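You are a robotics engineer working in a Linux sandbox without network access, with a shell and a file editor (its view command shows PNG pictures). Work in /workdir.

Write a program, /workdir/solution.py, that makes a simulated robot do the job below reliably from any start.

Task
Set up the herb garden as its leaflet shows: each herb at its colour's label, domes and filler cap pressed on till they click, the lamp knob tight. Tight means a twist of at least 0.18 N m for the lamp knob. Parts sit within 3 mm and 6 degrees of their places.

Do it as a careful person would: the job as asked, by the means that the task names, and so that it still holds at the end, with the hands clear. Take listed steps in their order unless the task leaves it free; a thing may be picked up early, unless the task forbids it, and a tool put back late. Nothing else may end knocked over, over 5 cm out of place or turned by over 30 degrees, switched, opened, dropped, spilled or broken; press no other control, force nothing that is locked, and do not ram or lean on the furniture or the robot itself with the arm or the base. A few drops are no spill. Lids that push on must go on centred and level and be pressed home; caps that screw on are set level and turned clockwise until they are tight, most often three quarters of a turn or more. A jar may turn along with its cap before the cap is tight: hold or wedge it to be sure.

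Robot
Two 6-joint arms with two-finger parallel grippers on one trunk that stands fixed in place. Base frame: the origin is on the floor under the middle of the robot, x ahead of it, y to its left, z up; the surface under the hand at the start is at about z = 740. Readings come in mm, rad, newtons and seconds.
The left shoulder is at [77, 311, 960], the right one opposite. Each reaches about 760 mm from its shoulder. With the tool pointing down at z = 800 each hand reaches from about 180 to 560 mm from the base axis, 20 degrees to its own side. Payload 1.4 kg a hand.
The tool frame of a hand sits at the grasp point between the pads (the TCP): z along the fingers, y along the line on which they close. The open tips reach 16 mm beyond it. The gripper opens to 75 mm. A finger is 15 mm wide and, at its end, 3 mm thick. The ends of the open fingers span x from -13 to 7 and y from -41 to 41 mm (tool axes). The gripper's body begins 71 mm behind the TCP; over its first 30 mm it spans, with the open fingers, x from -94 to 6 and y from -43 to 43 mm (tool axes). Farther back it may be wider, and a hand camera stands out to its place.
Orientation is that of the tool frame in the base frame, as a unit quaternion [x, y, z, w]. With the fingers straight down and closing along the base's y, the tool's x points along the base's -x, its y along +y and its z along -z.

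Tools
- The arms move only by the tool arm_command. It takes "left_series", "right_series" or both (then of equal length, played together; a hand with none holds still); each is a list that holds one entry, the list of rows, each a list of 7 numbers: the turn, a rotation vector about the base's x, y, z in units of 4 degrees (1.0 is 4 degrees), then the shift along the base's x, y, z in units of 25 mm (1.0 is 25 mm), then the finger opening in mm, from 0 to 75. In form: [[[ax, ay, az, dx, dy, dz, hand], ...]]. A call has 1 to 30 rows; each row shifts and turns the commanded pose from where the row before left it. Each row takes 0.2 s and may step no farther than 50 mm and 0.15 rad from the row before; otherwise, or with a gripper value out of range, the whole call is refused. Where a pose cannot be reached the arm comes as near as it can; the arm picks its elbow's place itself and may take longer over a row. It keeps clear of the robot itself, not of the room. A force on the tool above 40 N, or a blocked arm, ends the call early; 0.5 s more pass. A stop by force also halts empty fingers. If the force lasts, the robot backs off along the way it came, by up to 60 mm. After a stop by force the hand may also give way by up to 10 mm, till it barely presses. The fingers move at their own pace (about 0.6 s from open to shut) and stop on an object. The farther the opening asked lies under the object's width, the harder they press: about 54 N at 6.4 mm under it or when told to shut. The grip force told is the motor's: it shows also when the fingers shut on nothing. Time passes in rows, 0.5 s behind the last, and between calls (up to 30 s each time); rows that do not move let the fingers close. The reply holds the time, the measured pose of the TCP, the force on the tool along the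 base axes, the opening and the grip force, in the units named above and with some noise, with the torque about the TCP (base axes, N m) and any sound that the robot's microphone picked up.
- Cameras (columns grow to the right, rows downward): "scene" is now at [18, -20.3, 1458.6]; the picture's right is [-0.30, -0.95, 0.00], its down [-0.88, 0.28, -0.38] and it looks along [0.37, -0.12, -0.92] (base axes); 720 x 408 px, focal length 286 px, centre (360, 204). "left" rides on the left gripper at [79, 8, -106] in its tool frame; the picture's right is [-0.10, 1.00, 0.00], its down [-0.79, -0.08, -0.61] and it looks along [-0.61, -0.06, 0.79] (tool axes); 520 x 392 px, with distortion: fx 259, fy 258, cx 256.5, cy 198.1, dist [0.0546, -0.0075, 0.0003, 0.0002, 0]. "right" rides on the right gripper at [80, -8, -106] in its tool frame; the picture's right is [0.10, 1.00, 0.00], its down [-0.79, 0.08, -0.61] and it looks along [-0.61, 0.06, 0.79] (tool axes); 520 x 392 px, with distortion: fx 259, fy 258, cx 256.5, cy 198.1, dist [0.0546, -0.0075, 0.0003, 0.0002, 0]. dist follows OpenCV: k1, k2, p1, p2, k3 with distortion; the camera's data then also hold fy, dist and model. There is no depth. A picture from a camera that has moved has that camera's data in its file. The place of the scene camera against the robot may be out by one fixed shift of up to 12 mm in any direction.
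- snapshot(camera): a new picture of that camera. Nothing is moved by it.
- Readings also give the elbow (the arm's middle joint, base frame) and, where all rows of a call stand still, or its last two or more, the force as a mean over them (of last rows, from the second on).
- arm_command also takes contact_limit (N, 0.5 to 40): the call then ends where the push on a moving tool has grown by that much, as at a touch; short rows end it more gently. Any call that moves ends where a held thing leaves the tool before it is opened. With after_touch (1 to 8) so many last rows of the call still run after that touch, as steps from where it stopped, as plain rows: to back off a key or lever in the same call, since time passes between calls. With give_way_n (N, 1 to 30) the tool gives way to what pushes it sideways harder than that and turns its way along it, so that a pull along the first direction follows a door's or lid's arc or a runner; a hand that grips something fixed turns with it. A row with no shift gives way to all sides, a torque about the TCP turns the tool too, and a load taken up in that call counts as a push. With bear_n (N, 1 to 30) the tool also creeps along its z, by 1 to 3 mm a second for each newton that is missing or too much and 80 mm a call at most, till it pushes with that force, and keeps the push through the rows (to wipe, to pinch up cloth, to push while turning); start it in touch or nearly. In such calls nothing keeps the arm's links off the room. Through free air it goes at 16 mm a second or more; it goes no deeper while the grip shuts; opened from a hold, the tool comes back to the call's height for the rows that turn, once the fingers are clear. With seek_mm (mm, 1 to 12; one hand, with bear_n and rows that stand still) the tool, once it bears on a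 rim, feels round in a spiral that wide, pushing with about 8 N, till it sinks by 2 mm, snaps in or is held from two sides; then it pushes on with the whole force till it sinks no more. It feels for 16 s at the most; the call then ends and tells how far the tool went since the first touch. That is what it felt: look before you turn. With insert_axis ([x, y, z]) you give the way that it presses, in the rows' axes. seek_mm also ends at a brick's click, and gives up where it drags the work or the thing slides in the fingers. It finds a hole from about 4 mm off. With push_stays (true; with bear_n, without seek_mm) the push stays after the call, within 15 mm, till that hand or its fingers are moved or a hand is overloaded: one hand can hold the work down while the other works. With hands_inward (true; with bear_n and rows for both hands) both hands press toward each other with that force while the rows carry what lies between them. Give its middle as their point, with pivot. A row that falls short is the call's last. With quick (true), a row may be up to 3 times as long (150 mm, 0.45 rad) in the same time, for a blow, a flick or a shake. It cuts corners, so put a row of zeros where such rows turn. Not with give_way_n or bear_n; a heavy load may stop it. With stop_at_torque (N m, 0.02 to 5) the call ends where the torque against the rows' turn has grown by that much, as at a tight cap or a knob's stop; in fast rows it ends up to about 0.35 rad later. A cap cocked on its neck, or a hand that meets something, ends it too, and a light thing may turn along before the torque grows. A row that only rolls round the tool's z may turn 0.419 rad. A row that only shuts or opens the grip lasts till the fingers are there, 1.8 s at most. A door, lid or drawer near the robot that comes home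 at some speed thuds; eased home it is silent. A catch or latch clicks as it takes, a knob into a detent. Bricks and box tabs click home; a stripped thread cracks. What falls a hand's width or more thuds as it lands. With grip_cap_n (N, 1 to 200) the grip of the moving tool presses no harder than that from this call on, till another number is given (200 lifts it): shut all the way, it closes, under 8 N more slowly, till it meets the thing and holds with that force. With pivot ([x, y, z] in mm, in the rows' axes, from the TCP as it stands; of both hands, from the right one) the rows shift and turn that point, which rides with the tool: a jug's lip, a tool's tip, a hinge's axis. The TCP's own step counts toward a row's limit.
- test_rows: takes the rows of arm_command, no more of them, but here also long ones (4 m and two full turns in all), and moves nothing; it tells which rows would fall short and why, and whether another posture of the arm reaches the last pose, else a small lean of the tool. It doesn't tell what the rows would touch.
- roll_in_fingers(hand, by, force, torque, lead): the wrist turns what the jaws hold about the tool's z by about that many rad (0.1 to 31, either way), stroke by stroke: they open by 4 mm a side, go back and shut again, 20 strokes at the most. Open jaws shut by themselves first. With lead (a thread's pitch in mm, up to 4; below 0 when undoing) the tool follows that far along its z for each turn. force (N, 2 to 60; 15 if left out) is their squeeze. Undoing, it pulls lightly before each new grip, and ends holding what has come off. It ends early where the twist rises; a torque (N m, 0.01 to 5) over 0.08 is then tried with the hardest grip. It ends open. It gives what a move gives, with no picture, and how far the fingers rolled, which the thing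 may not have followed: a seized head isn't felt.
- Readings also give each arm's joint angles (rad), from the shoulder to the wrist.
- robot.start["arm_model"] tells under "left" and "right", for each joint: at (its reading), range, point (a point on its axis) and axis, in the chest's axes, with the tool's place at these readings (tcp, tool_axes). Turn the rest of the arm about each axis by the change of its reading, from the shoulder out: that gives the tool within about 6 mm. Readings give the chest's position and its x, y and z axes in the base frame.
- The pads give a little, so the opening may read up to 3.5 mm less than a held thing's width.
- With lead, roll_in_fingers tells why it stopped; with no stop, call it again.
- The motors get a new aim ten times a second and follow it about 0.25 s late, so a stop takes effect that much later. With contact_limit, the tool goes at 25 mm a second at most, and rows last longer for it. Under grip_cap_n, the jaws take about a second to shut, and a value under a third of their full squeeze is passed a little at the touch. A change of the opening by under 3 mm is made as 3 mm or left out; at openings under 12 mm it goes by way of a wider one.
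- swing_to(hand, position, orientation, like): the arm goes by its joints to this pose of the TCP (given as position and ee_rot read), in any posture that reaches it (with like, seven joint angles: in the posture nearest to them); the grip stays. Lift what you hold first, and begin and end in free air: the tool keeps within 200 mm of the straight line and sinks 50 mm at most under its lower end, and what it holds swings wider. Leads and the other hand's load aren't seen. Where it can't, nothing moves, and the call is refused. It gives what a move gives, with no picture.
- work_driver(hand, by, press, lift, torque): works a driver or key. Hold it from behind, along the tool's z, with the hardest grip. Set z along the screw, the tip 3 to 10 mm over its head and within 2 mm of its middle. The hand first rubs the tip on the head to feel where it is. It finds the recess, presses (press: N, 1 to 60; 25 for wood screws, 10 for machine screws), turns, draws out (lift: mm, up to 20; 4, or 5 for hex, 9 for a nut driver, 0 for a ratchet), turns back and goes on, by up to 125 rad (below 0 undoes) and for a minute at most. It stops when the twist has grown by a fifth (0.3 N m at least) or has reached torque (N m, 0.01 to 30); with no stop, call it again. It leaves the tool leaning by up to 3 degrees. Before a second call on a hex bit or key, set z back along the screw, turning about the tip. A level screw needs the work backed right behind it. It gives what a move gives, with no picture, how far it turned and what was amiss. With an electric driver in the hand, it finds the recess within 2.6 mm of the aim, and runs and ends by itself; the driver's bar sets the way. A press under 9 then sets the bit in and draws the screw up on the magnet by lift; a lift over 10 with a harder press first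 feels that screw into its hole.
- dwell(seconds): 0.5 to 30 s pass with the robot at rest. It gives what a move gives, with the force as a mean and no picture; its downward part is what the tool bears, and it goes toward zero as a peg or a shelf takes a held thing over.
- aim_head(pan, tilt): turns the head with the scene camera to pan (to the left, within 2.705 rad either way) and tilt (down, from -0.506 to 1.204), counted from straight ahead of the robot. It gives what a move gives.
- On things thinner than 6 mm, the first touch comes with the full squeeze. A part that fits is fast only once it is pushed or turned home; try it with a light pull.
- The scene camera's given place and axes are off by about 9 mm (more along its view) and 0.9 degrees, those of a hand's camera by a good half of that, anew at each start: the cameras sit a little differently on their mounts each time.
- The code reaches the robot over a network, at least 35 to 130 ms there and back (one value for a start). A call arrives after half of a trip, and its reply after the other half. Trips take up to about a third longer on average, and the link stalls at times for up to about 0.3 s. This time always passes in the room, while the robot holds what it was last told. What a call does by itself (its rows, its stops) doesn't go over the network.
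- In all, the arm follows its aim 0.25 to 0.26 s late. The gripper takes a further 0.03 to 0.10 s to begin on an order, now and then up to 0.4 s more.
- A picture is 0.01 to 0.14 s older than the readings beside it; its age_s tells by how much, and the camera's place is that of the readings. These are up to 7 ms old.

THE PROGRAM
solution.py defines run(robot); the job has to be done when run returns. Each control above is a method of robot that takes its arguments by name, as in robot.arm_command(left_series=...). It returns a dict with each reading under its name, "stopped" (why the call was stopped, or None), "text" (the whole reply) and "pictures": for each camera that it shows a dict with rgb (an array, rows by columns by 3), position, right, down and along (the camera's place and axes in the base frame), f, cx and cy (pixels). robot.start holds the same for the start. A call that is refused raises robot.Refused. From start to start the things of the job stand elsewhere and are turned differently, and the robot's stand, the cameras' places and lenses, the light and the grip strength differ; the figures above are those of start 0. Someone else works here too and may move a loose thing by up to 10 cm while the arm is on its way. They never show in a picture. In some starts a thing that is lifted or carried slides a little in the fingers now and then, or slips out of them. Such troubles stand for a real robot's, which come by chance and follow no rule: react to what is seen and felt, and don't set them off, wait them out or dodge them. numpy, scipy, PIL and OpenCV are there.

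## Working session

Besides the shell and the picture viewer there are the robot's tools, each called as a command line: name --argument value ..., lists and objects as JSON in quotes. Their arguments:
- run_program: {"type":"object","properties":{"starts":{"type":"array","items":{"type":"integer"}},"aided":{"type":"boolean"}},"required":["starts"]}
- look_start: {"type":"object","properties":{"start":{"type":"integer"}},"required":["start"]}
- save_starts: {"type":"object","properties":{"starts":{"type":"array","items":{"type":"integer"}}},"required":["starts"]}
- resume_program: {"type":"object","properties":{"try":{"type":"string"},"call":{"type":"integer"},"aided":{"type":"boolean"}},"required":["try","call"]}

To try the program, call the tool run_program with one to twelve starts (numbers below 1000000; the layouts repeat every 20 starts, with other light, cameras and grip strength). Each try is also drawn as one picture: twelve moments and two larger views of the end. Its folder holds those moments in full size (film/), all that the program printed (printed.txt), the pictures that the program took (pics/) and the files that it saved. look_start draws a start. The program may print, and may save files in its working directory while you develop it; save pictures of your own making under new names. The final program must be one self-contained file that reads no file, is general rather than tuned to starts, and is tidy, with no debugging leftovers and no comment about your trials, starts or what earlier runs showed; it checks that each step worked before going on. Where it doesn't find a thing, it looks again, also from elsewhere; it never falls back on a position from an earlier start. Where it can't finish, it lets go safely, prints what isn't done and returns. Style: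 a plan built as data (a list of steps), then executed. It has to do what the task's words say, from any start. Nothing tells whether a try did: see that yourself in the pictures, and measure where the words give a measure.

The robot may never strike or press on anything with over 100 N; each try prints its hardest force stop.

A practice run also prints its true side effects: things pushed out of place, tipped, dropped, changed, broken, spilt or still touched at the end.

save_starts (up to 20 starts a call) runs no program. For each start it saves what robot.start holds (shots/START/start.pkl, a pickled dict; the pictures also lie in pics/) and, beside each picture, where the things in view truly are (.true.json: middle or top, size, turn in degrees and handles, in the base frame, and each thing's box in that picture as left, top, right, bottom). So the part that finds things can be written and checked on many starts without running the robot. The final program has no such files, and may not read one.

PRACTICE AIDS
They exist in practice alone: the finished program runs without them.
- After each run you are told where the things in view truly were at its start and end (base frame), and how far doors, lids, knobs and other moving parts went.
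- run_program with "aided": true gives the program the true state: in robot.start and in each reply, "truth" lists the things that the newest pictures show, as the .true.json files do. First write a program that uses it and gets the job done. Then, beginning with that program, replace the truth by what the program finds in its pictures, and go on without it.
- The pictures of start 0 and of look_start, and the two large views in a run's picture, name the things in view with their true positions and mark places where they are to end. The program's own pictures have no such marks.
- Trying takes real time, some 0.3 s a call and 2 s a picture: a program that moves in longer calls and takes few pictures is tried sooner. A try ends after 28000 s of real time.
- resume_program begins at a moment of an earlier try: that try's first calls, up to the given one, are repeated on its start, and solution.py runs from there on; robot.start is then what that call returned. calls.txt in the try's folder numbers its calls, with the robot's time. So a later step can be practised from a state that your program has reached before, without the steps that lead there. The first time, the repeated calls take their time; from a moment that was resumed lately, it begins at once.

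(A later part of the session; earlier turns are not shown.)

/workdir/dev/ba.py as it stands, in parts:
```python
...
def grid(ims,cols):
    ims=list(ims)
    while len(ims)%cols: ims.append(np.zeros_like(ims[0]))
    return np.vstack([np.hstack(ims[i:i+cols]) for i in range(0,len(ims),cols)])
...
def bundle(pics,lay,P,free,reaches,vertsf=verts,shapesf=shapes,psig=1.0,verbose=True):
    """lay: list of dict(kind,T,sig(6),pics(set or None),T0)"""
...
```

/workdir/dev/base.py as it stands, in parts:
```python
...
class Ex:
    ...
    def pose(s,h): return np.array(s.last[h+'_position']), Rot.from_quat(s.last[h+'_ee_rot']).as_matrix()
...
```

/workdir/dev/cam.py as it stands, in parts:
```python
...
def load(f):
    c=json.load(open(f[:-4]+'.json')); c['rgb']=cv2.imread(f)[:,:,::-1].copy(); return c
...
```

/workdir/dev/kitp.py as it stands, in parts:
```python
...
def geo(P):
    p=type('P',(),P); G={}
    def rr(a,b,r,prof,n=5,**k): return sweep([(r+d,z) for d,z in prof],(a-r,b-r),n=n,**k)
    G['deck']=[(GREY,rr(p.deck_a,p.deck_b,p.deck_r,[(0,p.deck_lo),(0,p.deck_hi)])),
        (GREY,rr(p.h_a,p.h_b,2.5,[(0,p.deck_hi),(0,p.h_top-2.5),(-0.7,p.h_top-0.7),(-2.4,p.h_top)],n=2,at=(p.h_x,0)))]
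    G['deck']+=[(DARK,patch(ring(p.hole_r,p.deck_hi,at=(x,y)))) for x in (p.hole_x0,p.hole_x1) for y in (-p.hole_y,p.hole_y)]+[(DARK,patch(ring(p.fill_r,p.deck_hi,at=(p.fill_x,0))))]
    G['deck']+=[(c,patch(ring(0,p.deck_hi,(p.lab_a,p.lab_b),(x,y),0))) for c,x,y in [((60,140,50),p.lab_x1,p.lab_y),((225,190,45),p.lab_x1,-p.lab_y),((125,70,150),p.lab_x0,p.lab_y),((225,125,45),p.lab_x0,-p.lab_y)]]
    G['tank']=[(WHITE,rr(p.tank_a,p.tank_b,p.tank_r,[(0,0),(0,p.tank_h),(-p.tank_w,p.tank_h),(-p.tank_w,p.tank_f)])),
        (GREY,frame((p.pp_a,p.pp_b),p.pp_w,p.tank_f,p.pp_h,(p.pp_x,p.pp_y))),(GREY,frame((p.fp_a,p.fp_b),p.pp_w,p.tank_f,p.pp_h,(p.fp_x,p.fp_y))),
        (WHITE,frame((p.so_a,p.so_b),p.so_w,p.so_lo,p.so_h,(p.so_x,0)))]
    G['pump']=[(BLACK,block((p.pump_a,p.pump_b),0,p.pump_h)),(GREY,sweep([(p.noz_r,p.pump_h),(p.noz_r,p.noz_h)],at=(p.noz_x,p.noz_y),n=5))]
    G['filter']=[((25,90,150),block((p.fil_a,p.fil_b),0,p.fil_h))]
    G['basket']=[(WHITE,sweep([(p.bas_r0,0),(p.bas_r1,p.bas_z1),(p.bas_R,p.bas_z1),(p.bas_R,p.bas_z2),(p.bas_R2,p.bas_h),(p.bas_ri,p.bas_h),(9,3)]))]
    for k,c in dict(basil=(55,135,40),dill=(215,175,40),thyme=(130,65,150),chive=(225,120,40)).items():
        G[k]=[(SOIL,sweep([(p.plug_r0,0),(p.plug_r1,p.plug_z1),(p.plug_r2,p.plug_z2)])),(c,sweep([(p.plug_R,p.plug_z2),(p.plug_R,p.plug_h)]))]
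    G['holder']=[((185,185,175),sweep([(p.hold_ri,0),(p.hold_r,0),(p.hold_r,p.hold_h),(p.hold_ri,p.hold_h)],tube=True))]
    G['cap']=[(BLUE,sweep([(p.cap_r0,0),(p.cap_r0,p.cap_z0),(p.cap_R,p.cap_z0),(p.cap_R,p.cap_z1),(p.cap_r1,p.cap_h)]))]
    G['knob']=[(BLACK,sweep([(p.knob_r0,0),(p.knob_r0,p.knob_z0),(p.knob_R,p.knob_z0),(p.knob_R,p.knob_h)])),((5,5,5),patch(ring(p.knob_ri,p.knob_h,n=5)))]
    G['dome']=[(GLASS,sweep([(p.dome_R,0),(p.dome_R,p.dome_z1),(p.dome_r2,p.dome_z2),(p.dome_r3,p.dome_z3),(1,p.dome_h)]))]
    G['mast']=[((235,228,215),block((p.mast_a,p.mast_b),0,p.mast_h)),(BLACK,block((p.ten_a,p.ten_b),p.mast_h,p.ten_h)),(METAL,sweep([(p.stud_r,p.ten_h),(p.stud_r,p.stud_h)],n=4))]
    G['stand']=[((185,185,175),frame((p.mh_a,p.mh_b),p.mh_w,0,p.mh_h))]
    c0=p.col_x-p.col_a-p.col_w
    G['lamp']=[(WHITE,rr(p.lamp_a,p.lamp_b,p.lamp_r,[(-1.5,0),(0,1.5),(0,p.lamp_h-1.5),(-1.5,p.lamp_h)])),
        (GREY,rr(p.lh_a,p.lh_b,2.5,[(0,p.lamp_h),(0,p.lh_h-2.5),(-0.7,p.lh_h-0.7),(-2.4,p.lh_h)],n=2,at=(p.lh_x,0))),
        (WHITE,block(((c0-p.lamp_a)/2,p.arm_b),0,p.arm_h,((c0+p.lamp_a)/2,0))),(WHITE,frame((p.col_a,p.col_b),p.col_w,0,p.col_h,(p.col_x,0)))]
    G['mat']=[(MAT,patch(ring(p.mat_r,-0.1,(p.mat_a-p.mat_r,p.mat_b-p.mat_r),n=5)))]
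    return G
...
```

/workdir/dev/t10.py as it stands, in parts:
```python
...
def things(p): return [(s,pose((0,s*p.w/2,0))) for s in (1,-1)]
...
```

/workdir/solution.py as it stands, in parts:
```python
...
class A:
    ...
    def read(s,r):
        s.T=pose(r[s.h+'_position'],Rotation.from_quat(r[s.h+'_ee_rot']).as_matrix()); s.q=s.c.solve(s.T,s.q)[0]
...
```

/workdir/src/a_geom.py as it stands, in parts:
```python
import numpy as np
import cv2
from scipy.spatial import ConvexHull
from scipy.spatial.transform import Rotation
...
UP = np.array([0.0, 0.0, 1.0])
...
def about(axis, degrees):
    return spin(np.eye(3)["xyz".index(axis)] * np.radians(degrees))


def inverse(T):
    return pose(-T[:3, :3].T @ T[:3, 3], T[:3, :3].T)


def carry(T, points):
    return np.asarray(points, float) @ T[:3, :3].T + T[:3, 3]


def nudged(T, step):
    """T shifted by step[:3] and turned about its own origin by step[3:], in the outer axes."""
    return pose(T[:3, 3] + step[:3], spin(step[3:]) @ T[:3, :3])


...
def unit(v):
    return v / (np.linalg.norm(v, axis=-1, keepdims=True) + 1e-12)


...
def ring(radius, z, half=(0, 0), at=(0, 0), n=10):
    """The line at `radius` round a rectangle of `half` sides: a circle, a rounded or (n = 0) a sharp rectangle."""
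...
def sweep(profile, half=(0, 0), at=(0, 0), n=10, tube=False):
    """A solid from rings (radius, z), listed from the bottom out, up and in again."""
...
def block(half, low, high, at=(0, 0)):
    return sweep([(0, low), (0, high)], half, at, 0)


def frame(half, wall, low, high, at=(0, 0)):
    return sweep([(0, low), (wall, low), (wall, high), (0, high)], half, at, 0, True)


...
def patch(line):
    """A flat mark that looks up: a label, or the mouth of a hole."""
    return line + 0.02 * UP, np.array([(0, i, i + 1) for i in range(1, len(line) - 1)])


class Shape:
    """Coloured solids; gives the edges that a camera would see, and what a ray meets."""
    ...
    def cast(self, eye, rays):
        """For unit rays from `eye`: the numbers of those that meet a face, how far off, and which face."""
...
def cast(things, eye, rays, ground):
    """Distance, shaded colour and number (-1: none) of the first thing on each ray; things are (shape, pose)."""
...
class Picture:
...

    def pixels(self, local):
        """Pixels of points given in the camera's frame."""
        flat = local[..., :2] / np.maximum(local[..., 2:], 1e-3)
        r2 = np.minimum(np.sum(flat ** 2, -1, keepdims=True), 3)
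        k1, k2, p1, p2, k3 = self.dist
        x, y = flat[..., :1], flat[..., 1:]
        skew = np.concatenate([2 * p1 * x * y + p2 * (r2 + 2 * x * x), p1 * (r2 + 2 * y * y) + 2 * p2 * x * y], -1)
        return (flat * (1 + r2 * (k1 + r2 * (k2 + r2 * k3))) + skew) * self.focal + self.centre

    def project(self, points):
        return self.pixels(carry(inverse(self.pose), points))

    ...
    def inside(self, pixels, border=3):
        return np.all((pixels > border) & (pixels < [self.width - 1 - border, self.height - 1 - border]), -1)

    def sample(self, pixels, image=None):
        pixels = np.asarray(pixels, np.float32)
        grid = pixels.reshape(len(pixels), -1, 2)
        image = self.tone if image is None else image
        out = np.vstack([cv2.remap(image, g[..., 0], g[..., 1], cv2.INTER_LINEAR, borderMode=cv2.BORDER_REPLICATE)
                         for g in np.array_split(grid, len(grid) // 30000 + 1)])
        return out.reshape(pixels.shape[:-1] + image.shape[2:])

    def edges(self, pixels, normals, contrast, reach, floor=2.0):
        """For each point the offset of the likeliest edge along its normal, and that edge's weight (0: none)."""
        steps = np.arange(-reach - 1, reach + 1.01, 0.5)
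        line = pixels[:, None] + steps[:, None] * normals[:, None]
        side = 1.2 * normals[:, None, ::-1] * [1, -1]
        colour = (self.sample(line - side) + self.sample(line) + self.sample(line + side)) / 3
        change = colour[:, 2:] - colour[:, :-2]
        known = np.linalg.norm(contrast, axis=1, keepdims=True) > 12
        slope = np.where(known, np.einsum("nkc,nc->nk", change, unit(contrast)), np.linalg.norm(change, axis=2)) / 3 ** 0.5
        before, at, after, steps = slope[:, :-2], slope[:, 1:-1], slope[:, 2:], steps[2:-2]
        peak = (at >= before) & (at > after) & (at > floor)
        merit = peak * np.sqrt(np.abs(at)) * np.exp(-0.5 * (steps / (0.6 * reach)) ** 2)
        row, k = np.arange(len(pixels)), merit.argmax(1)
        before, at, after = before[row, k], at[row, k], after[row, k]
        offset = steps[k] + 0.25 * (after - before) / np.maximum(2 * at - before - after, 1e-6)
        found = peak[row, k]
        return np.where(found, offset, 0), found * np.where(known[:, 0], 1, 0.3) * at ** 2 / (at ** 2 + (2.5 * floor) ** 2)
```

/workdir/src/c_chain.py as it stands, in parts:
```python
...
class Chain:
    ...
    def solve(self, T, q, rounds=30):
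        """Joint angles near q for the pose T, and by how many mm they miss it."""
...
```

```bash
cd /workdir; cat > dev/t12.py <<'E'
from ba import *
P,lay,pics=pickle.load(open('ba1.pkl','rb'))
print({k:round(v,1) for k,v in P.items()})
def T(kind,n=0): return [l['T'] for l in lay if l['kind']==kind][n]
def best(X,n=1,el=None):
    o=[]
    for i,p in enumerate(pics):
        L=carry(inverse(p.pose),X); px=p.pixels(L[None])
        if L[2]>0 and p.inside(px,35)[0] and p.sample(px,p.mask)[0]<0.1:
            d=p.pose[:3,3]-X; o.append((np.linalg.norm(d)/(1 if el is None else (np.degrees(np.arcsin(d[2]/np.linalg.norm(d)))/45)**el),i))
    return [pics[i] for _,i in sorted(o)[:n]]
def ortho(p,O,u,v,half,size=390):
    g=np.linspace(-half,half,size); U,V=np.meshgrid(g,-g); im=p.sample(p.project(O+U[...,None]*u+V[...,None]*v),p.rgb)[:,:,::-1].copy()
    im=(255*(im/255.)**0.8).astype(np.uint8)
    for k in range(-50,51,10):
        c=int(round((k+half)/2/half*(size-1)))
        for j in range(-50,51,10): cv2.circle(im,(c,int(round((j+half)/2/half*(size-1)))),1,(0,0,255),-1)
    return im
ims=[]
O=carry(T('tank'),[0,0,15.3])
for p in best(O,4,1): ims.append(ortho(p,O,np.array([0,-1,0]),np.array([1,0,0]),50))
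for kind,z,half,n in (('dome',20,35,3),('cap',10,20,2),('knob',10,20,2),('filter',20,30,1)):
    O=carry(T(kind),[0,0,z])
    for p in best(O,n,-1):
        d=unit(O-p.pose[:3,3]); u=unit(np.cross(d,UP)); ims.append(ortho(p,O,u,np.cross(u,d),half)); print(kind,np.degrees(np.arcsin(-d[2])))
cv2.imwrite('/workdir/pics/m.png',grid(ims,4))
E
cd dev; python t12.py
```

```text
{'deck_a': 68, 'deck_b': 88, 'deck_r': np.float64(16.0), 'deck_lo': np.float64(-2.5), 'deck_hi': np.float64(11.8), 'h_a': np.float64(19.4), 'h_b': np.float64(6.2), 'h_x': np.float64(5.4), 'h_top': 29, 'hole_x1': np.float64(35.9), 'hole_x0': np.float64(-26.0), 'hole_y': np.float64(52.0), 'hole_r': np.float64(16.6), 'fill_x': np.float64(-44.1), 'fill_r': np.float64(10.2), 'lab_x1': np.float64(5.0), 'lab_x0': np.float64(-58.5), 'lab_y': np.float64(52.0), 'lab_a': np.float64(4.2), 'lab_b': np.float64(18.0), 'tank_a': np.float64(67.8), 'tank_b': np.float64(87.9), 'tank_r': np.float64(15.7), 'tank_h': np.float64(57.3), 'tank_w': np.float64(3.9), 'tank_f': np.float64(5.5), 'pp_x': np.float64(-2.0), 'pp_y': np.float64(20.1), 'pp_a': np.float64(16.9), 'pp_b': np.float64(22.8), 'pp_w': np.float64(0.0), 'pp_h': np.float64(15.3), 'fp_x': np.float64(-0.4), 'fp_y': np.float64(-24.8), 'fp_a': np.float64(19.8), 'fp_b': np.float64(9.4), 'so_x': np.float64(84.6), 'so_a': np.float64(7.0), 'so_b': np.float64(12.4), 'so_w': np.float64(6.4), 'so_h': np.float64(55.4), 'so_lo': 20, 'pump_a': 14, 'pump_b': 20, 'pump_h': np.float64(31.4), 'noz_r': np.float64(4.5), 'noz_h': 44, 'noz_x': np.float64(-0.1), 'noz_y': np.float64(-0.1), 'fil_a': 17, 'fil_b': 7, 'fil_h': 34, 'bas_r0': np.float64(11.8), 'bas_r1': np.float64(16.9), 'bas_z1': np.float64(38.2), 'bas_R': np.float64(20.6), 'bas_R2': np.float64(20.6), 'bas_z2': np.float64(44.8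), 'bas_h': np.float64(46.3), 'bas_ri': np.float64(13.1), 'plug_r0': np.float64(9.5), 'plug_r1': np.float64(12.3), 'plug_z1': np.float64(37.0), 'plug_r2': np.float64(12.3), 'plug_z2': np.float64(49.4), 'plug_R': np.float64(12.3), 'plug_h': 56, 'hold_r': np.float64(14.6), 'hold_ri': np.float64(11.3), 'hold_h': np.float64(13.8), 'cap_r0': np.float64(8.3), 'cap_z0': np.float64(5.8), 'cap_R': np.float64(12.8), 'cap_z1': np.float64(19.1), 'cap_r1': np.float64(12.0), 'cap_h': 20, 'knob_r0': np.float64(6.0), 'knob_z0': np.float64(4.4), 'knob_R': np.float64(12.0), 'knob_h': np.float64(16.1), 'knob_ri': np.float64(2.6), 'dome_R': np.float64(21.0), 'dome_z1': np.float64(23.4), 'dome_r2': np.float64(18.8), 'dome_z2': np.float64(29.6), 'dome_r3': np.float64(11.6), 'dome_z3': np.float64(34.0), 'dome_h': np.float64(35.0), 'mast_a': 7, 'mast_b': 12, 'mast_h': np.float64(135.4), 'ten_a': np.float64(4.7), 'ten_b': np.float64(7.8), 'ten_h': np.float64(153.7), 'stud_r': np.float64(1.0), 'stud_h': 168, 'mh_a': np.float64(7.8), 'mh_b': np.float64(12.9), 'mh_w': np.float64(4.1), 'mh_h': np.float64(17.4), 'lamp_a': np.float64(31.8), 'lamp_b': 75, 'lamp_r': np.float64(14.2), 'lamp_h': np.float64(11.3), 'lh_x': np.float64(13.7), 'lh_a': np.float64(20.1), 'lh_b': np.float64(5.7), 'lh_h': 27, 'arm_b': np.float64(12.8), 'arm_h': np.float64(10.4), 'col_x': np.float64(85.2), 'col_a': np.float64(5.5), 'col_b': np.float64(8.1), 'col_w': np.float64(6.9), 'col_h': np.float64(18.2), 'mat_a': np.float64(169.3), 'mat_b': np.float64(349.5), 'mat_r': np.float64(14.5)}
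dome 39.908308985375015
dome 67.96729719453178
dome 76.45879167346584
cap 12.288608675891357
cap 54.70311147914858
knob 13.989999860620213
knob 25.758665104436698
filter 24.866364293406413
```

View /workdir/pics/m.png

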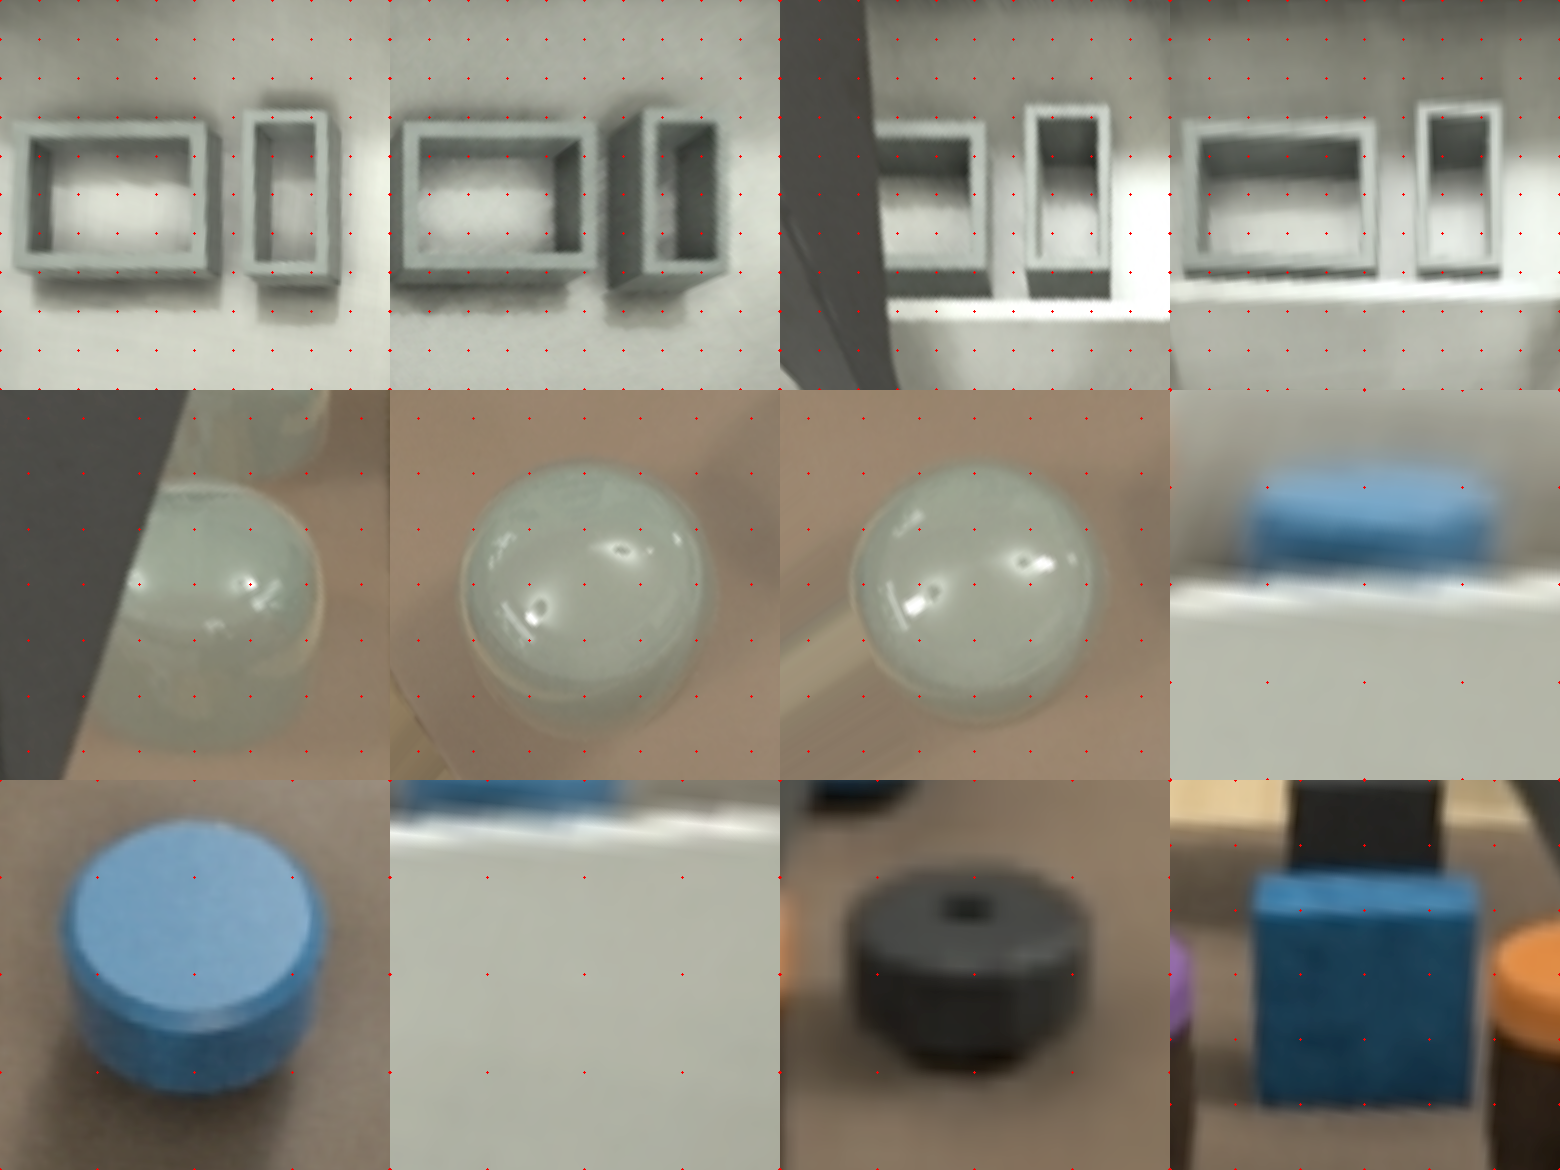

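```bash
cd /workdir/dev; sed -i 's/(GREY,frame((p.fp_a,p.fp_b),p.pp_w,p.tank_f,p.pp_h,(p.fp_x,p.fp_y)))/(GREY,frame((p.fp_a,p.fp_b),p.fp_w,p.tank_f,p.fp_h,(p.fp_x,p.fp_y)))/' kitp.py; cat > t13.py <<'E'
from ba import *
P,lay,pics=pickle.load(open('ba1.pkl','rb'))
P.update(pp_x=0,pp_y=22,pp_a=15,pp_b=21,pp_w=3.7,pp_h=15.5,fp_x=0,fp_y=-23.5,fp_a=18,fp_b=8,fp_w=3,fp_h=17,deck_lo=8,stud_r=3,h_top=28,bas_R2=20.3,bas_h=47,bas_z2=46.5)
free='pp_x pp_y pp_a pp_b pp_w pp_h fp_x fp_y fp_a fp_b fp_w fp_h tank_f tank_h tank_w so_x so_a so_b so_w so_h deck_lo deck_hi h_a h_b h_x h_top hole_x1 hole_x0 hole_r fill_x fill_r bas_h bas_R bas_ri bas_z1 bas_r1 bas_r0 col_x col_a col_b col_w col_h lamp_h lh_h ten_h mast_h ten_a ten_b knob_h knob_R pump_h'.split()
P=bundle(pics,lay,P,free,(2,2,1.5,1.5),psig=0.4)
print({k:round(float(P[k]),1) for k in free})
print([(l['kind'],l['T'][:2,3].round(1).tolist()) for l in lay if l['kind'] in('tank','deck','lamp','mast')])
pickle.dump((P,lay,pics),open('ba2.pkl','wb'))
E
time python t13.py; cd ..; ls runs/00[2-5]*/pics | head -80 | tr '\n' ' '
```

```text
reach 2 n 30579 found 0.89 med 0.194 in 0.736
reach 2 n 30585 found 0.89 med 0.191 in 0.737
reach 1.5 n 29687 found 0.87 med 0.176 in 0.740
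reach 1.5 n 30091 found 0.87 med 0.175 in 0.734
{'pp_x': -0.1, 'pp_y': 22.0, 'pp_a': 14.9, 'pp_b': 20.9, 'pp_w': 4.0, 'pp_h': 15.5, 'fp_x': -0.1, 'fp_y': -24.0, 'fp_a': 17.7, 'fp_b': 7.9, 'fp_w': 3.1, 'fp_h': 17.4, 'tank_f': 5.7, 'tank_h': 57.4, 'tank_w': 3.9, 'so_x': 84.5, 'so_a': 7.0, 'so_b': 12.4, 'so_w': 6.4, 'so_h': 55.5, 'deck_lo': 8.0, 'deck_hi': 11.8, 'h_a': 19.3, 'h_b': 6.2, 'h_x': 5.4, 'h_top': 28.0, 'hole_x1': 35.9, 'hole_x0': -26.0, 'hole_r': 16.6, 'fill_x': -44.1, 'fill_r': 10.2, 'bas_h': 46.3, 'bas_R': 20.5, 'bas_ri': 13.1, 'bas_z1': 38.1, 'bas_r1': 16.9, 'bas_r0': 11.8, 'col_x': 85.1, 'col_a': 5.4, 'col_b': 8.0, 'col_w': 6.9, 'col_h': 18.2, 'lamp_h': 11.3, 'lh_h': 26.6, 'ten_h': 153.7, 'mast_h': 135.4, 'ten_a': 4.7, 'ten_b': 7.9, 'knob_h': 16.3, 'knob_R': 12.1, 'pump_h': 31.4}
[('deck', [393.1, -40.1]), ('tank', [558.2, -40.0]), ('mast', [617.1, 125.0]), ('lamp', [537.4, -280.1]), ('lamp', [561.7, -221.7])]
runs/002_start1/pics: 000_left.json 000_left.png 000_right.json 000_right.png 000_scene.json 000_scene.png  runs/003_start1/pics: 000_left.json 000_left.png 000_right.json 000_right.png 000_scene.json 000_scene.png 003_scene.json 003_scene.png 006_right.json 006_right.png 009_right.json 009_right.png 011_right.json 011_right.png 013_right.json 013_right.png 016_right.json 016_right.png  runs/004_start1/pics: 000_left.json 000_left.png 000_right.json 000_right.png 000_scene.json 000_scene.png 003_right.json 003_right.png 006_right.json 006_right.png 008_right.json 008_right.png 010_right.json 010_right.png 012_right.json 012_right.png 015_right.json 015_right.png 022_left.json 022_left.png 025_left.json 025_left.png  runs/005_start1/pics: 000_left.json 000_left.png 000_right.json 000_right.png 000_scene.json 000_scene.png 002_right.json 002_right.png 004_right.json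 004_right.png 007_right.json 007_right.png 009_right.json 009_right.png 011_right.json 011_right.png 014_right.json 014_right.png 016_right.json 016_right.png 019_right.json 019_right.png 021_right.json 021_right.png 024_right.json 024_right.png 026_right.json 
real	0m6.285s
user	0m8.312s
sys	0m0.523s
```

```bash
cd /workdir; cat > src/b_kit.py <<'E'
from a_geom import *

# ---------------------------------------------------------------- the kit (mm; origins at the middle of the foot, x to the back)

WHITE, GREY, BLACK, STEEL = (225, 228, 218), (135, 146, 138), (50, 50, 48), (185, 185, 175)
BLUE, FOAM, SOIL, HOLE = (60, 125, 180), (25, 90, 150), (45, 28, 18), (60, 48, 40)
MAT, GLASS, RUBBER = (122, 98, 80), (128, 132, 116), (48, 48, 48)
HERBS = {"basil": (55, 135, 40), "dill": (215, 175, 40), "thyme": (130, 65, 150), "chive": (225, 120, 40)}
HOLES = [(36, -52), (36, 52), (-26, -52), (-26, 52)]
LABELS = [(5, -52), (5, 52), (-58.5, -52), (-58.5, 52)]
FILLER, SOCKET, PUMP_POCKET, FILTER_POCKET = (-44, 0), (84.7, 0), (0, 22), (0, -24)
TANK, DECK_TOP = (68, 88), 11.8


def slab(half, corner, profile, at=(0, 0), n=5):
    return sweep([(corner + out, z) for out, z in profile], np.subtract(half, corner), at, n)


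def handle(half, x, low, high):
    return slab(half, 2.5, [(0, low), (0, high - 2.5), (-0.7, high - 0.7), (-2.4, high)], (x, 0), 2)


def deck_solids(herbs=()):
    return ([(GREY, slab(TANK, 16, [(0, 8), (0, DECK_TOP)])), (GREY, handle((19.3, 6), 5.4, DECK_TOP, 28)),
             (HOLE, patch(ring(10.2, DECK_TOP, at=FILLER)))] + [(HOLE, patch(ring(16.6, DECK_TOP, at=at))) for at in HOLES]
            + [(HERBS[herb], patch(ring(0, DECK_TOP, (4.4, 18), at, 0))) for herb, at in zip(herbs, LABELS)])


class Kind:
    """A sort of part. folds: how many ways round it looks the same (0: round); tips: the height at which the fingertips
    hold it; widths: its width between them, by the tool's yaw on it; squeeze: the grip that it takes (N)."""

    def __init__(self, solids, count=1, folds=0, tips=None, widths=None, squeeze=None):
        self.shape, self.count, self.folds = Shape(solids), count, folds
        self.tips, self.widths, self.squeeze = tips, widths, squeeze
        self.height = self.shape.points[:, 2].max()


KIT = {
    "tank": Kind([(WHITE, slab(TANK, 16, [(0, 0), (0, 57.4), (-4, 57.4), (-4, 5.5)])),
                  (GREY, frame((15, 21), 4, 5.5, 15.5, PUMP_POCKET)), (GREY, frame((17.8, 7.8), 3, 5.5, 17.4, FILTER_POCKET)),
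                  (WHITE, frame((7.3, 12.4), 6.2, 20, 55.5, SOCKET))], folds=1),
    "deck": Kind(deck_solids(), folds=1, tips=15.5, widths={0: 12}, squeeze=45),
    "lamp": Kind([(WHITE, slab((32, 75), 14, [(-1.5, 0), (0, 1.5), (0, 9.8), (-1.5, 11.3)])), (GREY, handle((20, 5.8), 13.7, 11.3, 26.7)),
                  (WHITE, block((20.5, 12.8), 0, 10.4, (52.3, 0))), (WHITE, frame((5.4, 8.2), 6.8, 0, 18.2, (85, 0)))],
                 folds=1, tips=14.5, widths={0: 12}, squeeze=45),
    "mast": Kind([(WHITE, block((7, 12), 0, 135.4)), (BLACK, block((4.8, 7.9), 135.4, 153.7)),
                  (STEEL, sweep([(2.8, 153.7), (2.8, 168)], n=4))], folds=2, tips=100, widths={0: 24, 90: 14}, squeeze=35),
    "pump": Kind([(BLACK, block((14, 20), 0, 31.4)), (GREY, sweep([(4.5, 31.4), (4.5, 44)], n=5))],
                 folds=2, tips=16, widths={0: 40, 90: 28}, squeeze=25),
    "filter": Kind([(FOAM, block((17, 7), 0, 34))], folds=2, tips=18, widths={0: 14, 90: 34}, squeeze=8),
    "basket": Kind([(WHITE, sweep([(11.8, 0), (16.9, 38.1), (20.5, 38.1), (20.5, 46.4), (13.1, 46.4), (9.5, 3)]))],
                   count=4, tips=40.5, widths={0: 41}, squeeze=10),
    **{herb: Kind([(SOIL, sweep([(9.5, 0), (12.3, 37), (12.3, 49.4)])), (colour, sweep([(12.4, 49.4), (12.4, 56)]))],
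                  tips=47, widths={0: 24.5}, squeeze=6) for herb, colour in HERBS.items()},
    "cap": Kind([(BLUE, sweep([(9, 0), (9, 6), (12.9, 6), (12.9, 19), (11.9, 20)]))], tips=9.5, widths={0: 26}, squeeze=15),
    "knob": Kind([(BLACK, sweep([(6, 0), (6, 4.4), (12.2, 4.4), (12.2, 16.2)])), ((5, 5, 5), patch(ring(2.6, 16.2, n=5)))],
                 tips=5.5, widths={0: 24.5}, squeeze=25),
    "dome": Kind([(GLASS, sweep([(21.3, 0), (21.3, 23.4), (18.8, 29.6), (11.6, 34), (1, 35)]))],
                 count=4, tips=12, widths={0: 45}, squeeze=8),
    "holder": Kind([(STEEL, sweep([(11.3, 0), (14.6, 0), (14.6, 13.8), (11.3, 13.8)], tube=True))], count=0),
    "stand": Kind([(STEEL, frame((7.8, 12.9), 4.1, 0, 17.4))], count=0, folds=2),
}
STANDS_IN = {"mast": "stand", **{herb: "holder" for herb in HERBS}}


class Thing:
    def __init__(self, name, T, shape=None):
        self.name, self.kind, self.pose = name, KIT.get(name), T
        self.shape = shape or self.kind.shape
        self.host = None

    @property
    def middle(self):
        return carry(self.pose, self.shape.middle)


# ---------------------------------------------------------------- the hand (tool frame)

# Cuts through a finger: z, then x of its edges near to and far from the camera, then y of its inner and outer face.
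FINGER = np.array([(-63.3, 8.6, -89.7, 3.1, 22.6), (-54.2, 7.7, -67.8, 2.7, 22.7), (-31, 6.1, -48.5, 2.3, 14.9),
                   (-12.2, 6.1, -30.7, 0.7, 7), (15.7, 5.1, -7.6, 0, 2.6)])
TIP = np.array([-1.5, 0, 15.7])


def finger(side, pad=0.0):
    cuts = FINGER + pad * np.array([0.5, 1, -1, -1, 1])
    points = np.array([[(near, inner, z), (near, outer, z), (far, outer, z), (far, inner, z)] for z, near, far, inner, outer in cuts])
    faces = sweep([(0, z) for z in cuts[:, 0]], (1, 1), n=0)[1]
    return Shape([(RUBBER, (points.reshape(-1, 3) * [1, side, 1], faces[:, ::side]))])


FINGERS = {side: finger(side) for side in (1, -1)}
SCREENS = {side: finger(side, 1.0) for side in (1, -1)}
BODY = Shape([(RUBBER, block((53, 50), -101, -60, (-43, 0)))])
E
cat > src/d_sight.py <<'E'
from b_kit import *

# ---------------------------------------------------------------- fitting outlines to a picture


def loose(shift, rise, lean, yaw):
    """How far a pose may be out: mm along the table and upright, degrees about a level and the upright axis."""
    return np.maximum(np.r_[shift, shift, rise, np.radians([lean, lean, yaw])], 1e-5)


class Outline:
    """The edges of some things that a picture should show; screens only hide them."""

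    def __init__(self, picture, things, screens=(), spacing=3.0):
        self.picture, self.things = picture, things
        eye, parts = picture.pose[:3, 3], []
        for k, thing in enumerate(things):
            edge, along = thing.shape.outline(carry(inverse(thing.pose), eye), picture.focal[0], spacing)
            a, b = thing.shape.points[thing.shape.ends[edge]].transpose(1, 0, 2)
            parts.append(np.c_[np.full(len(edge), k), a + (b - a) * along[:, None], unit(b - a), np.zeros((len(edge), 3))])
        self.rows = np.vstack(parts)
        self.whole = np.bincount(self.owner, minlength=len(things))
        local = carry(inverse(picture.pose), self.lines()[0])
        self.rows = self.rows[picture.inside(picture.pixels(local)) & (np.abs(local[:, :2]).max(1) < 1.5 * local[:, 2] - 20)]
        if not len(self.rows):
            return
        points, pixels, normals = self.lines()
        rays = picture.rays(np.r_[pixels + 0.5 * normals, pixels - 0.5 * normals])
        solid = [(thing.shape, thing.pose) for thing in [*things, *screens]]
        depth, colour, owner = (a.reshape((2, -1) + a.shape[1:]) for a in cast(solid, eye, rays, MAT))
        self.rows[:, 7:] = colour[0] - colour[1]
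        clear = depth.min(0) > np.linalg.norm(points - eye, axis=1) - 3
        screened = np.any((owner >= len(things)) & (depth < np.linalg.norm(points - eye, axis=1) + 3), 0)
        self.rows = self.rows[clear & ~screened & (np.linalg.norm(self.rows[:, 7:], axis=1) > 12)]

    @property
    def owner(self):
        return self.rows[:, 0].astype(int)

    def lines(self):
        """Where the samples are now: in space, in the picture, and the normals of their edges there."""
        T = np.array([thing.pose for thing in self.things])[self.owner]
        points = np.einsum("nij,nj->ni", T[:, :3, :3], self.rows[:, 1:4]) + T[:, :3, 3]
        pixels = self.picture.project(points)
        ahead = self.picture.project(points + 0.1 * np.einsum("nij,nj->ni", T[:, :3, :3], self.rows[:, 4:7]))
        return points, pixels, unit(ahead - pixels)[:, ::-1] * [1, -1]

    def measure(self, reach):
        """Per sample: its place, how it moves across its edge with a shift in space, the edge's offset and weight."""
        points, pixels, normals = self.lines()
        slope = np.stack([np.sum((self.picture.project(points + 0.01 * e) - pixels) * normals, 1) for e in np.eye(3)], 1) / 0.01
        return (points, slope, *self.picture.edges(pixels, normals, self.rows[:, 7:], reach))

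    def agreement(self):
        """Per thing: the share of its samples that lie on an edge, and their number."""
        if not len(self.rows):
            return {thing: (0.0, 0) for thing in self.things}
        offset, weight = self.measure(2)[2:]
        strength = np.minimum(np.linalg.norm(self.rows[:, 7:], axis=1), 80)
        hit = (np.abs(offset) < 1.1) * np.minimum(weight / np.minimum(strength / 130, 0.5), 1)
        good, total, count = (np.bincount(self.owner, w, len(self.things)) for w in (hit * strength, strength, None))
        return {thing: (good[k] / max(total[k], 1), count[k]) for k, thing in enumerate(self.things)}

    def shift(self, reach, among=None):
        """The shift in pixels that lays the samples best on edges."""
        pixels, normals = self.lines()[1:]
        use = np.arange(len(pixels)) if among is None else np.flatnonzero([self.things[k] in among for k in self.owner])
        use = use[::len(use) // 400 + 1]
        if len(use) < 12:
            return np.zeros(2)
        steps = np.arange(-reach, reach + 0.1, 2.0)
        grid = np.stack(np.meshgrid(steps, steps), -1).reshape(-1, 2)
        soft, at, across = self.picture.blurred(1.2), pixels[use, None] + grid, 2 * normals[use, None]
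        change = self.picture.sample(at + across, soft) - self.picture.sample(at - across, soft)
        merit = np.tanh(np.einsum("nkc,nc->nk", change, unit(self.rows[use, 7:])) / 25).mean(0)
        return grid[np.argmax(merit - 0.06 * np.sum(grid ** 2, 1) / reach ** 2)]


def fit(outlines, freedoms, reaches):
    """Lays the outlines on their pictures' edges. A freedom is (things and pictures that move as one, how far they may)."""
    outlines = [outline for outline in outlines if len(outline.rows)]
    stiffness = np.concatenate([1.5 / np.asarray(spread) ** 2 for _, spread in freedoms])
    moved = np.zeros(len(stiffness))
    for reach in reaches if outlines else ():
        centres = [getattr(group[0], "middle", group[0].pose[:3, 3]) for group, _ in freedoms]
        blocks = []
        for outline in outlines:
            points, slope, offset, weight = outline.measure(reach)
            columns = [offset[:, None], weight[:, None]]
            for (group, _), centre in zip(freedoms, centres):
                sign = np.array([thing in group for thing in outline.things], float)[outline.owner] - (outline.picture in group)
                columns.append(sign[:, None] * np.c_[slope, np.cross(points - centre, slope)])
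            blocks.append(np.hstack(columns))
        table = np.vstack(blocks)
        offset, weight, J, step = table[:, 0], table[:, 1], table[:, 2:], np.zeros(len(moved))
        for _ in range(5):
            trust = weight / (1 + ((offset - J @ step) / (0.3 * reach)) ** 2)
            step = np.linalg.solve(J.T @ (J * trust[:, None]) + np.diag(stiffness), J.T @ (trust * offset) - stiffness * moved)
        moved += step
        for (group, _), centre, own in zip(freedoms, centres, step.reshape(-1, 6)):
            change = nudged(pose(centre), own) @ pose(-centre)
            for member in group:
                member.pose = change @ member.pose


# ---------------------------------------------------------------- searching a picture

COLOUR_AXES = np.array([[0.25, 0.25, 0.25], [1, -1, 0], [0.45, 0.45, -0.9]]).T


@functools.lru_cache(maxsize=None)
def template(shape, azimuth, elevation):
    """Points on a shape as seen from that side (degrees), their colours, and points just outside its outline."""
    right, up, back = (about("z", azimuth + 90) @ about("x", 90 - elevation)).T
    flat = (shape.points - shape.middle) @ np.c_[right, up]
    low, high = flat.min(0), flat.max(0)
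    margin = 3 + 0.1 * (high - low).min()
    counts = np.round(np.sqrt(230 * (high - low + 2 * margin) / (high - low + 2 * margin)[::-1])).astype(int)
    u, v = np.meshgrid(*map(np.linspace, low - margin, high + margin, counts))
    board = shape.middle + u.reshape(-1, 1) * right + v.reshape(-1, 1) * up
    eye = shape.middle + 600 * back
    rays = unit(board - eye)
    depth, colour, owner = cast([(shape, np.eye(4))], eye, rays, MAT)
    on = (owner == 0).reshape(u.shape)
    rim = cv2.dilate(on.astype(np.uint8), np.ones((3, 3))).astype(bool) & ~on
    return (eye + rays * depth[:, None])[on.ravel()], colour[on.ravel()], board[rim.ravel()]


def likeness(picture, shape, poses, blur, screens=()):
    """How well the picture's colours show the shape at each of these poses (1 at best)."""
    view = unit(np.einsum("nji,nj->ni", poses[:, :3, :3], picture.pose[:3, 3] - poses[:, :3, 3]) - shape.middle)
    sides = np.round(np.degrees(np.c_[np.arctan2(view[:, 1], view[:, 0]) / 20, np.arcsin(view[:, 2]) / 12])).astype(int)
    local, soft, score = inverse(picture.pose) @ poses, picture.blurred(blur), np.zeros(len(poses))
    for side in np.unique(sides, axis=0):
        use = np.flatnonzero(np.all(sides == side, 1))
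        points, colours, outside = template(shape, 20 * side[0], 12 * side[1])
        pixels = picture.pixels((np.r_[points, outside] @ local[use, :3, :3].swapaxes(1, 2) + local[use, None, :3, 3]).astype(np.float32))
        seen, valid = picture.sample(pixels, soft) @ COLOUR_AXES, picture.inside(pixels, 0)
        ground = np.median(seen[:, len(points):], axis=1, keepdims=True)
        expected, found = colours @ COLOUR_AXES - ground, (seen - ground) * valid[..., None]
        power = np.sum(expected ** 2, (1, 2)) + 30 * len(points)
        gain = np.clip(np.sum(expected * found[:, :len(points)], (1, 2)) / power, 0.6, 1.5)
        found[:, :len(points)] -= gain[:, None, None] * expected
        level = gain ** 2 * power / len(points)
        cost = np.sum(found ** 2, 2) / level[:, None]
        cost = cost / (cost + 0.5)
        score[use] = 1 - (cost[:, :len(points)].mean(1) + 0.5 * cost[:, len(points):].mean(1)) / 0.67
    return score


def search(picture, shape, folds, stance, low, high, wanted):
    """The likeliest poses of a shape that rests in `stance` somewhere between the corners low and high."""
    girth = np.ptp(carry(stance, shape.points)[:, :2], axis=0).min()
    step, turn = 2 + min(girth / 5, 12), np.radians(min(30, 1500 / shape.radius))
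    eye = picture.pose[:3, 3]
    yaws = np.arange(0, 2 * np.pi / folds, turn) if folds else [0]
    grid = np.stack(np.meshgrid(np.arange(low[0], high[0], step), np.arange(low[1], high[1], step), yaws), -1).reshape(-1, 3)

    def poses(places):
        T = np.tile(np.eye(4), (len(places), 1, 1))
        yaw = places[:, 2] if folds else np.arctan2(eye[1] - places[:, 1], eye[0] - places[:, 0])
        T[:, :2, 3], T[:, :3, :3] = places[:, :2], Rotation.from_rotvec(yaw[:, None] * UP).as_matrix()
        return T @ stance

    middles = carry(inverse(picture.pose), (poses(grid) @ np.r_[shape.middle, 1])[:, :3])
    seen = picture.inside(picture.pixels(middles)) & (np.abs(middles[:, :2]).max(1) < 1.5 * middles[:, 2] - 30)
    if not seen.any():
        return []
    grid, scale = grid[seen], picture.focal[0] / np.median(middles[seen, 2])
    best = []
    for place in grid[np.argsort(-likeness(picture, shape, poses(grid), 0.3 * step * scale))[:2000]]:
        if len(best) < 2 * wanted + 6 and all(np.hypot(*(place - other)[:2]) > 1.5 * step or abs(place[2] - other[2]) > 1.5 * turn for other in best):
            best.append(place)
    best = np.array(best)
    pattern = np.stack(np.meshgrid([0, -step, step], [0, -step, step], [0, -turn, turn] if folds else [0]), -1).reshape(-1, 3)
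    for size in (0.6, 0.4, 0.25, 0.12):
        near = best[:, None] + size * pattern
        score = likeness(picture, shape, poses(near.reshape(-1, 3)), 0.1 * step * scale).reshape(len(best), -1)
        best = near[np.arange(len(best)), score.argmax(1)]
    return sorted(zip(score.max(1), poses(best)), key=lambda found: -found[0])
E
python - <<'E'
s=open('/workdir/src/a_geom.py').read()
s=s.replace("import numpy as np\nimport cv2\n","import functools\n\nimport cv2\nimport numpy as np\n")
s=s.replace('''    def pixels(self, local):''','''    def blurred(self, sigma):
        return cv2.GaussianBlur(self.tone, (0, 0), max(sigma, 0.1))

    def pixels(self, local):''')
open('/workdir/src/a_geom.py','w').write(s)
E
cat > dev/t14.py <<'E'
import sys; sys.path[:0]=['/workdir/src']
from d_sight import *
import pickle,time
TRUE={'deck':[(393,-40)],'tank':[(558,-40)],'pump':[(510,265)],'filter':[(510,191)],'cap':[(582,265)],'knob':[(582,191)],'mast':[(617,125)],'lamp':[(537.4,-280)],'basket':[(x,y) for x in (362,434) for y in (191,265)],'dome':[(x,y) for x in (360,442) for y in (-215,-297)],**{n:[(x,118)] for x,n in zip((357,417,477,537),HERBS)}}
for s in map(int,sys.argv[1:]):
    st=pickle.load(open(f'/workdir/shots/{s}/start.pkl','rb')); p=Picture(st['pictures']['scene']); t0=time.time(); out=''
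    for n,k in KIT.items():
        if not k.count: continue
        R=search(p,k.shape,k.folds,pose((0,0,749)),(250,-500),(750,500),k.count)
        good=[0]*k.count; bad=0
        for sc,T in R:
            d=np.linalg.norm(np.array(TRUE[n])-T[:2,3],axis=1); yaw=np.degrees(np.arctan2(T[1,0],T[0,0]))
            if d.min()<30:
                if k.folds!=1 or abs(yaw)<15: good[d.argmin()]=max(good[d.argmin()],sc)
                else: bad=max(bad,sc)
            else: bad=max(bad,sc)
        out+=' %s %s/%d'%(n[:4],','.join('%d'%(100*g) for g in good),100*bad)
    print(s,out,'%.0fs'%(time.time()-t0))
E
export OMP_NUM_THREADS=1; python dev/t14.py 0 1 2 3 4 5
```

```text
0  tank 35/31 deck 58/5 lamp 0/30 mast 0/31 pump 66/67 filt 58/33 bask 67,60,64,62/39 basi 0/37 dill 57/44 thym 0/37 chiv 48/44 cap 58/21 knob 0/73 dome 0,0,0,0/40 18s
1  tank 0/30 deck 51/18 lamp 0/37 mast 0/45 pump 0/66 filt 56/35 bask 61,58,56,59/42 basi 48/39 dill 0/48 thym 0/39 chiv 58/49 cap 53/35 knob 0/74 dome 41,0,0,0/40 18s
2  tank 0/30 deck 51/15 lamp 0/43 mast 0/42 pump 71/60 filt 60/35 bask 58,0,55,54/43 basi 52/37 dill 62/44 thym 44/38 chiv 49/44 cap 55/22 knob 53/76 dome 0,54,0,46/50 21s
3  tank 18/29 deck 56/18 lamp 0/40 mast 0/42 pump 0/62 filt 58/38 bask 56,0,57,56/44 basi 0/38 dill 68/44 thym 0/39 chiv 48/45 cap 56/21 knob 0/72 dome 44,54,0,0/53 20s
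4  tank 0/12 deck 33/25 lamp 0/41 mast 0/31 pump 62/69 filt 53/28 bask 60,63,67,0/38 basi 0/32 dill 54/41 thym 32/33 chiv 48/42 cap 55/22 knob 0/73 dome 0,0,0,0/49 21s
5  tank 0/26 deck 55/39 lamp 0/44 mast 0/40 pump 69/60 filt 57/41 bask 63,0,57,61/38 basi 54/36 dill 69/43 thym 43/37 chiv 52/44 cap 56/26 knob 0/74 dome 0,54,0,42/41 18s
```

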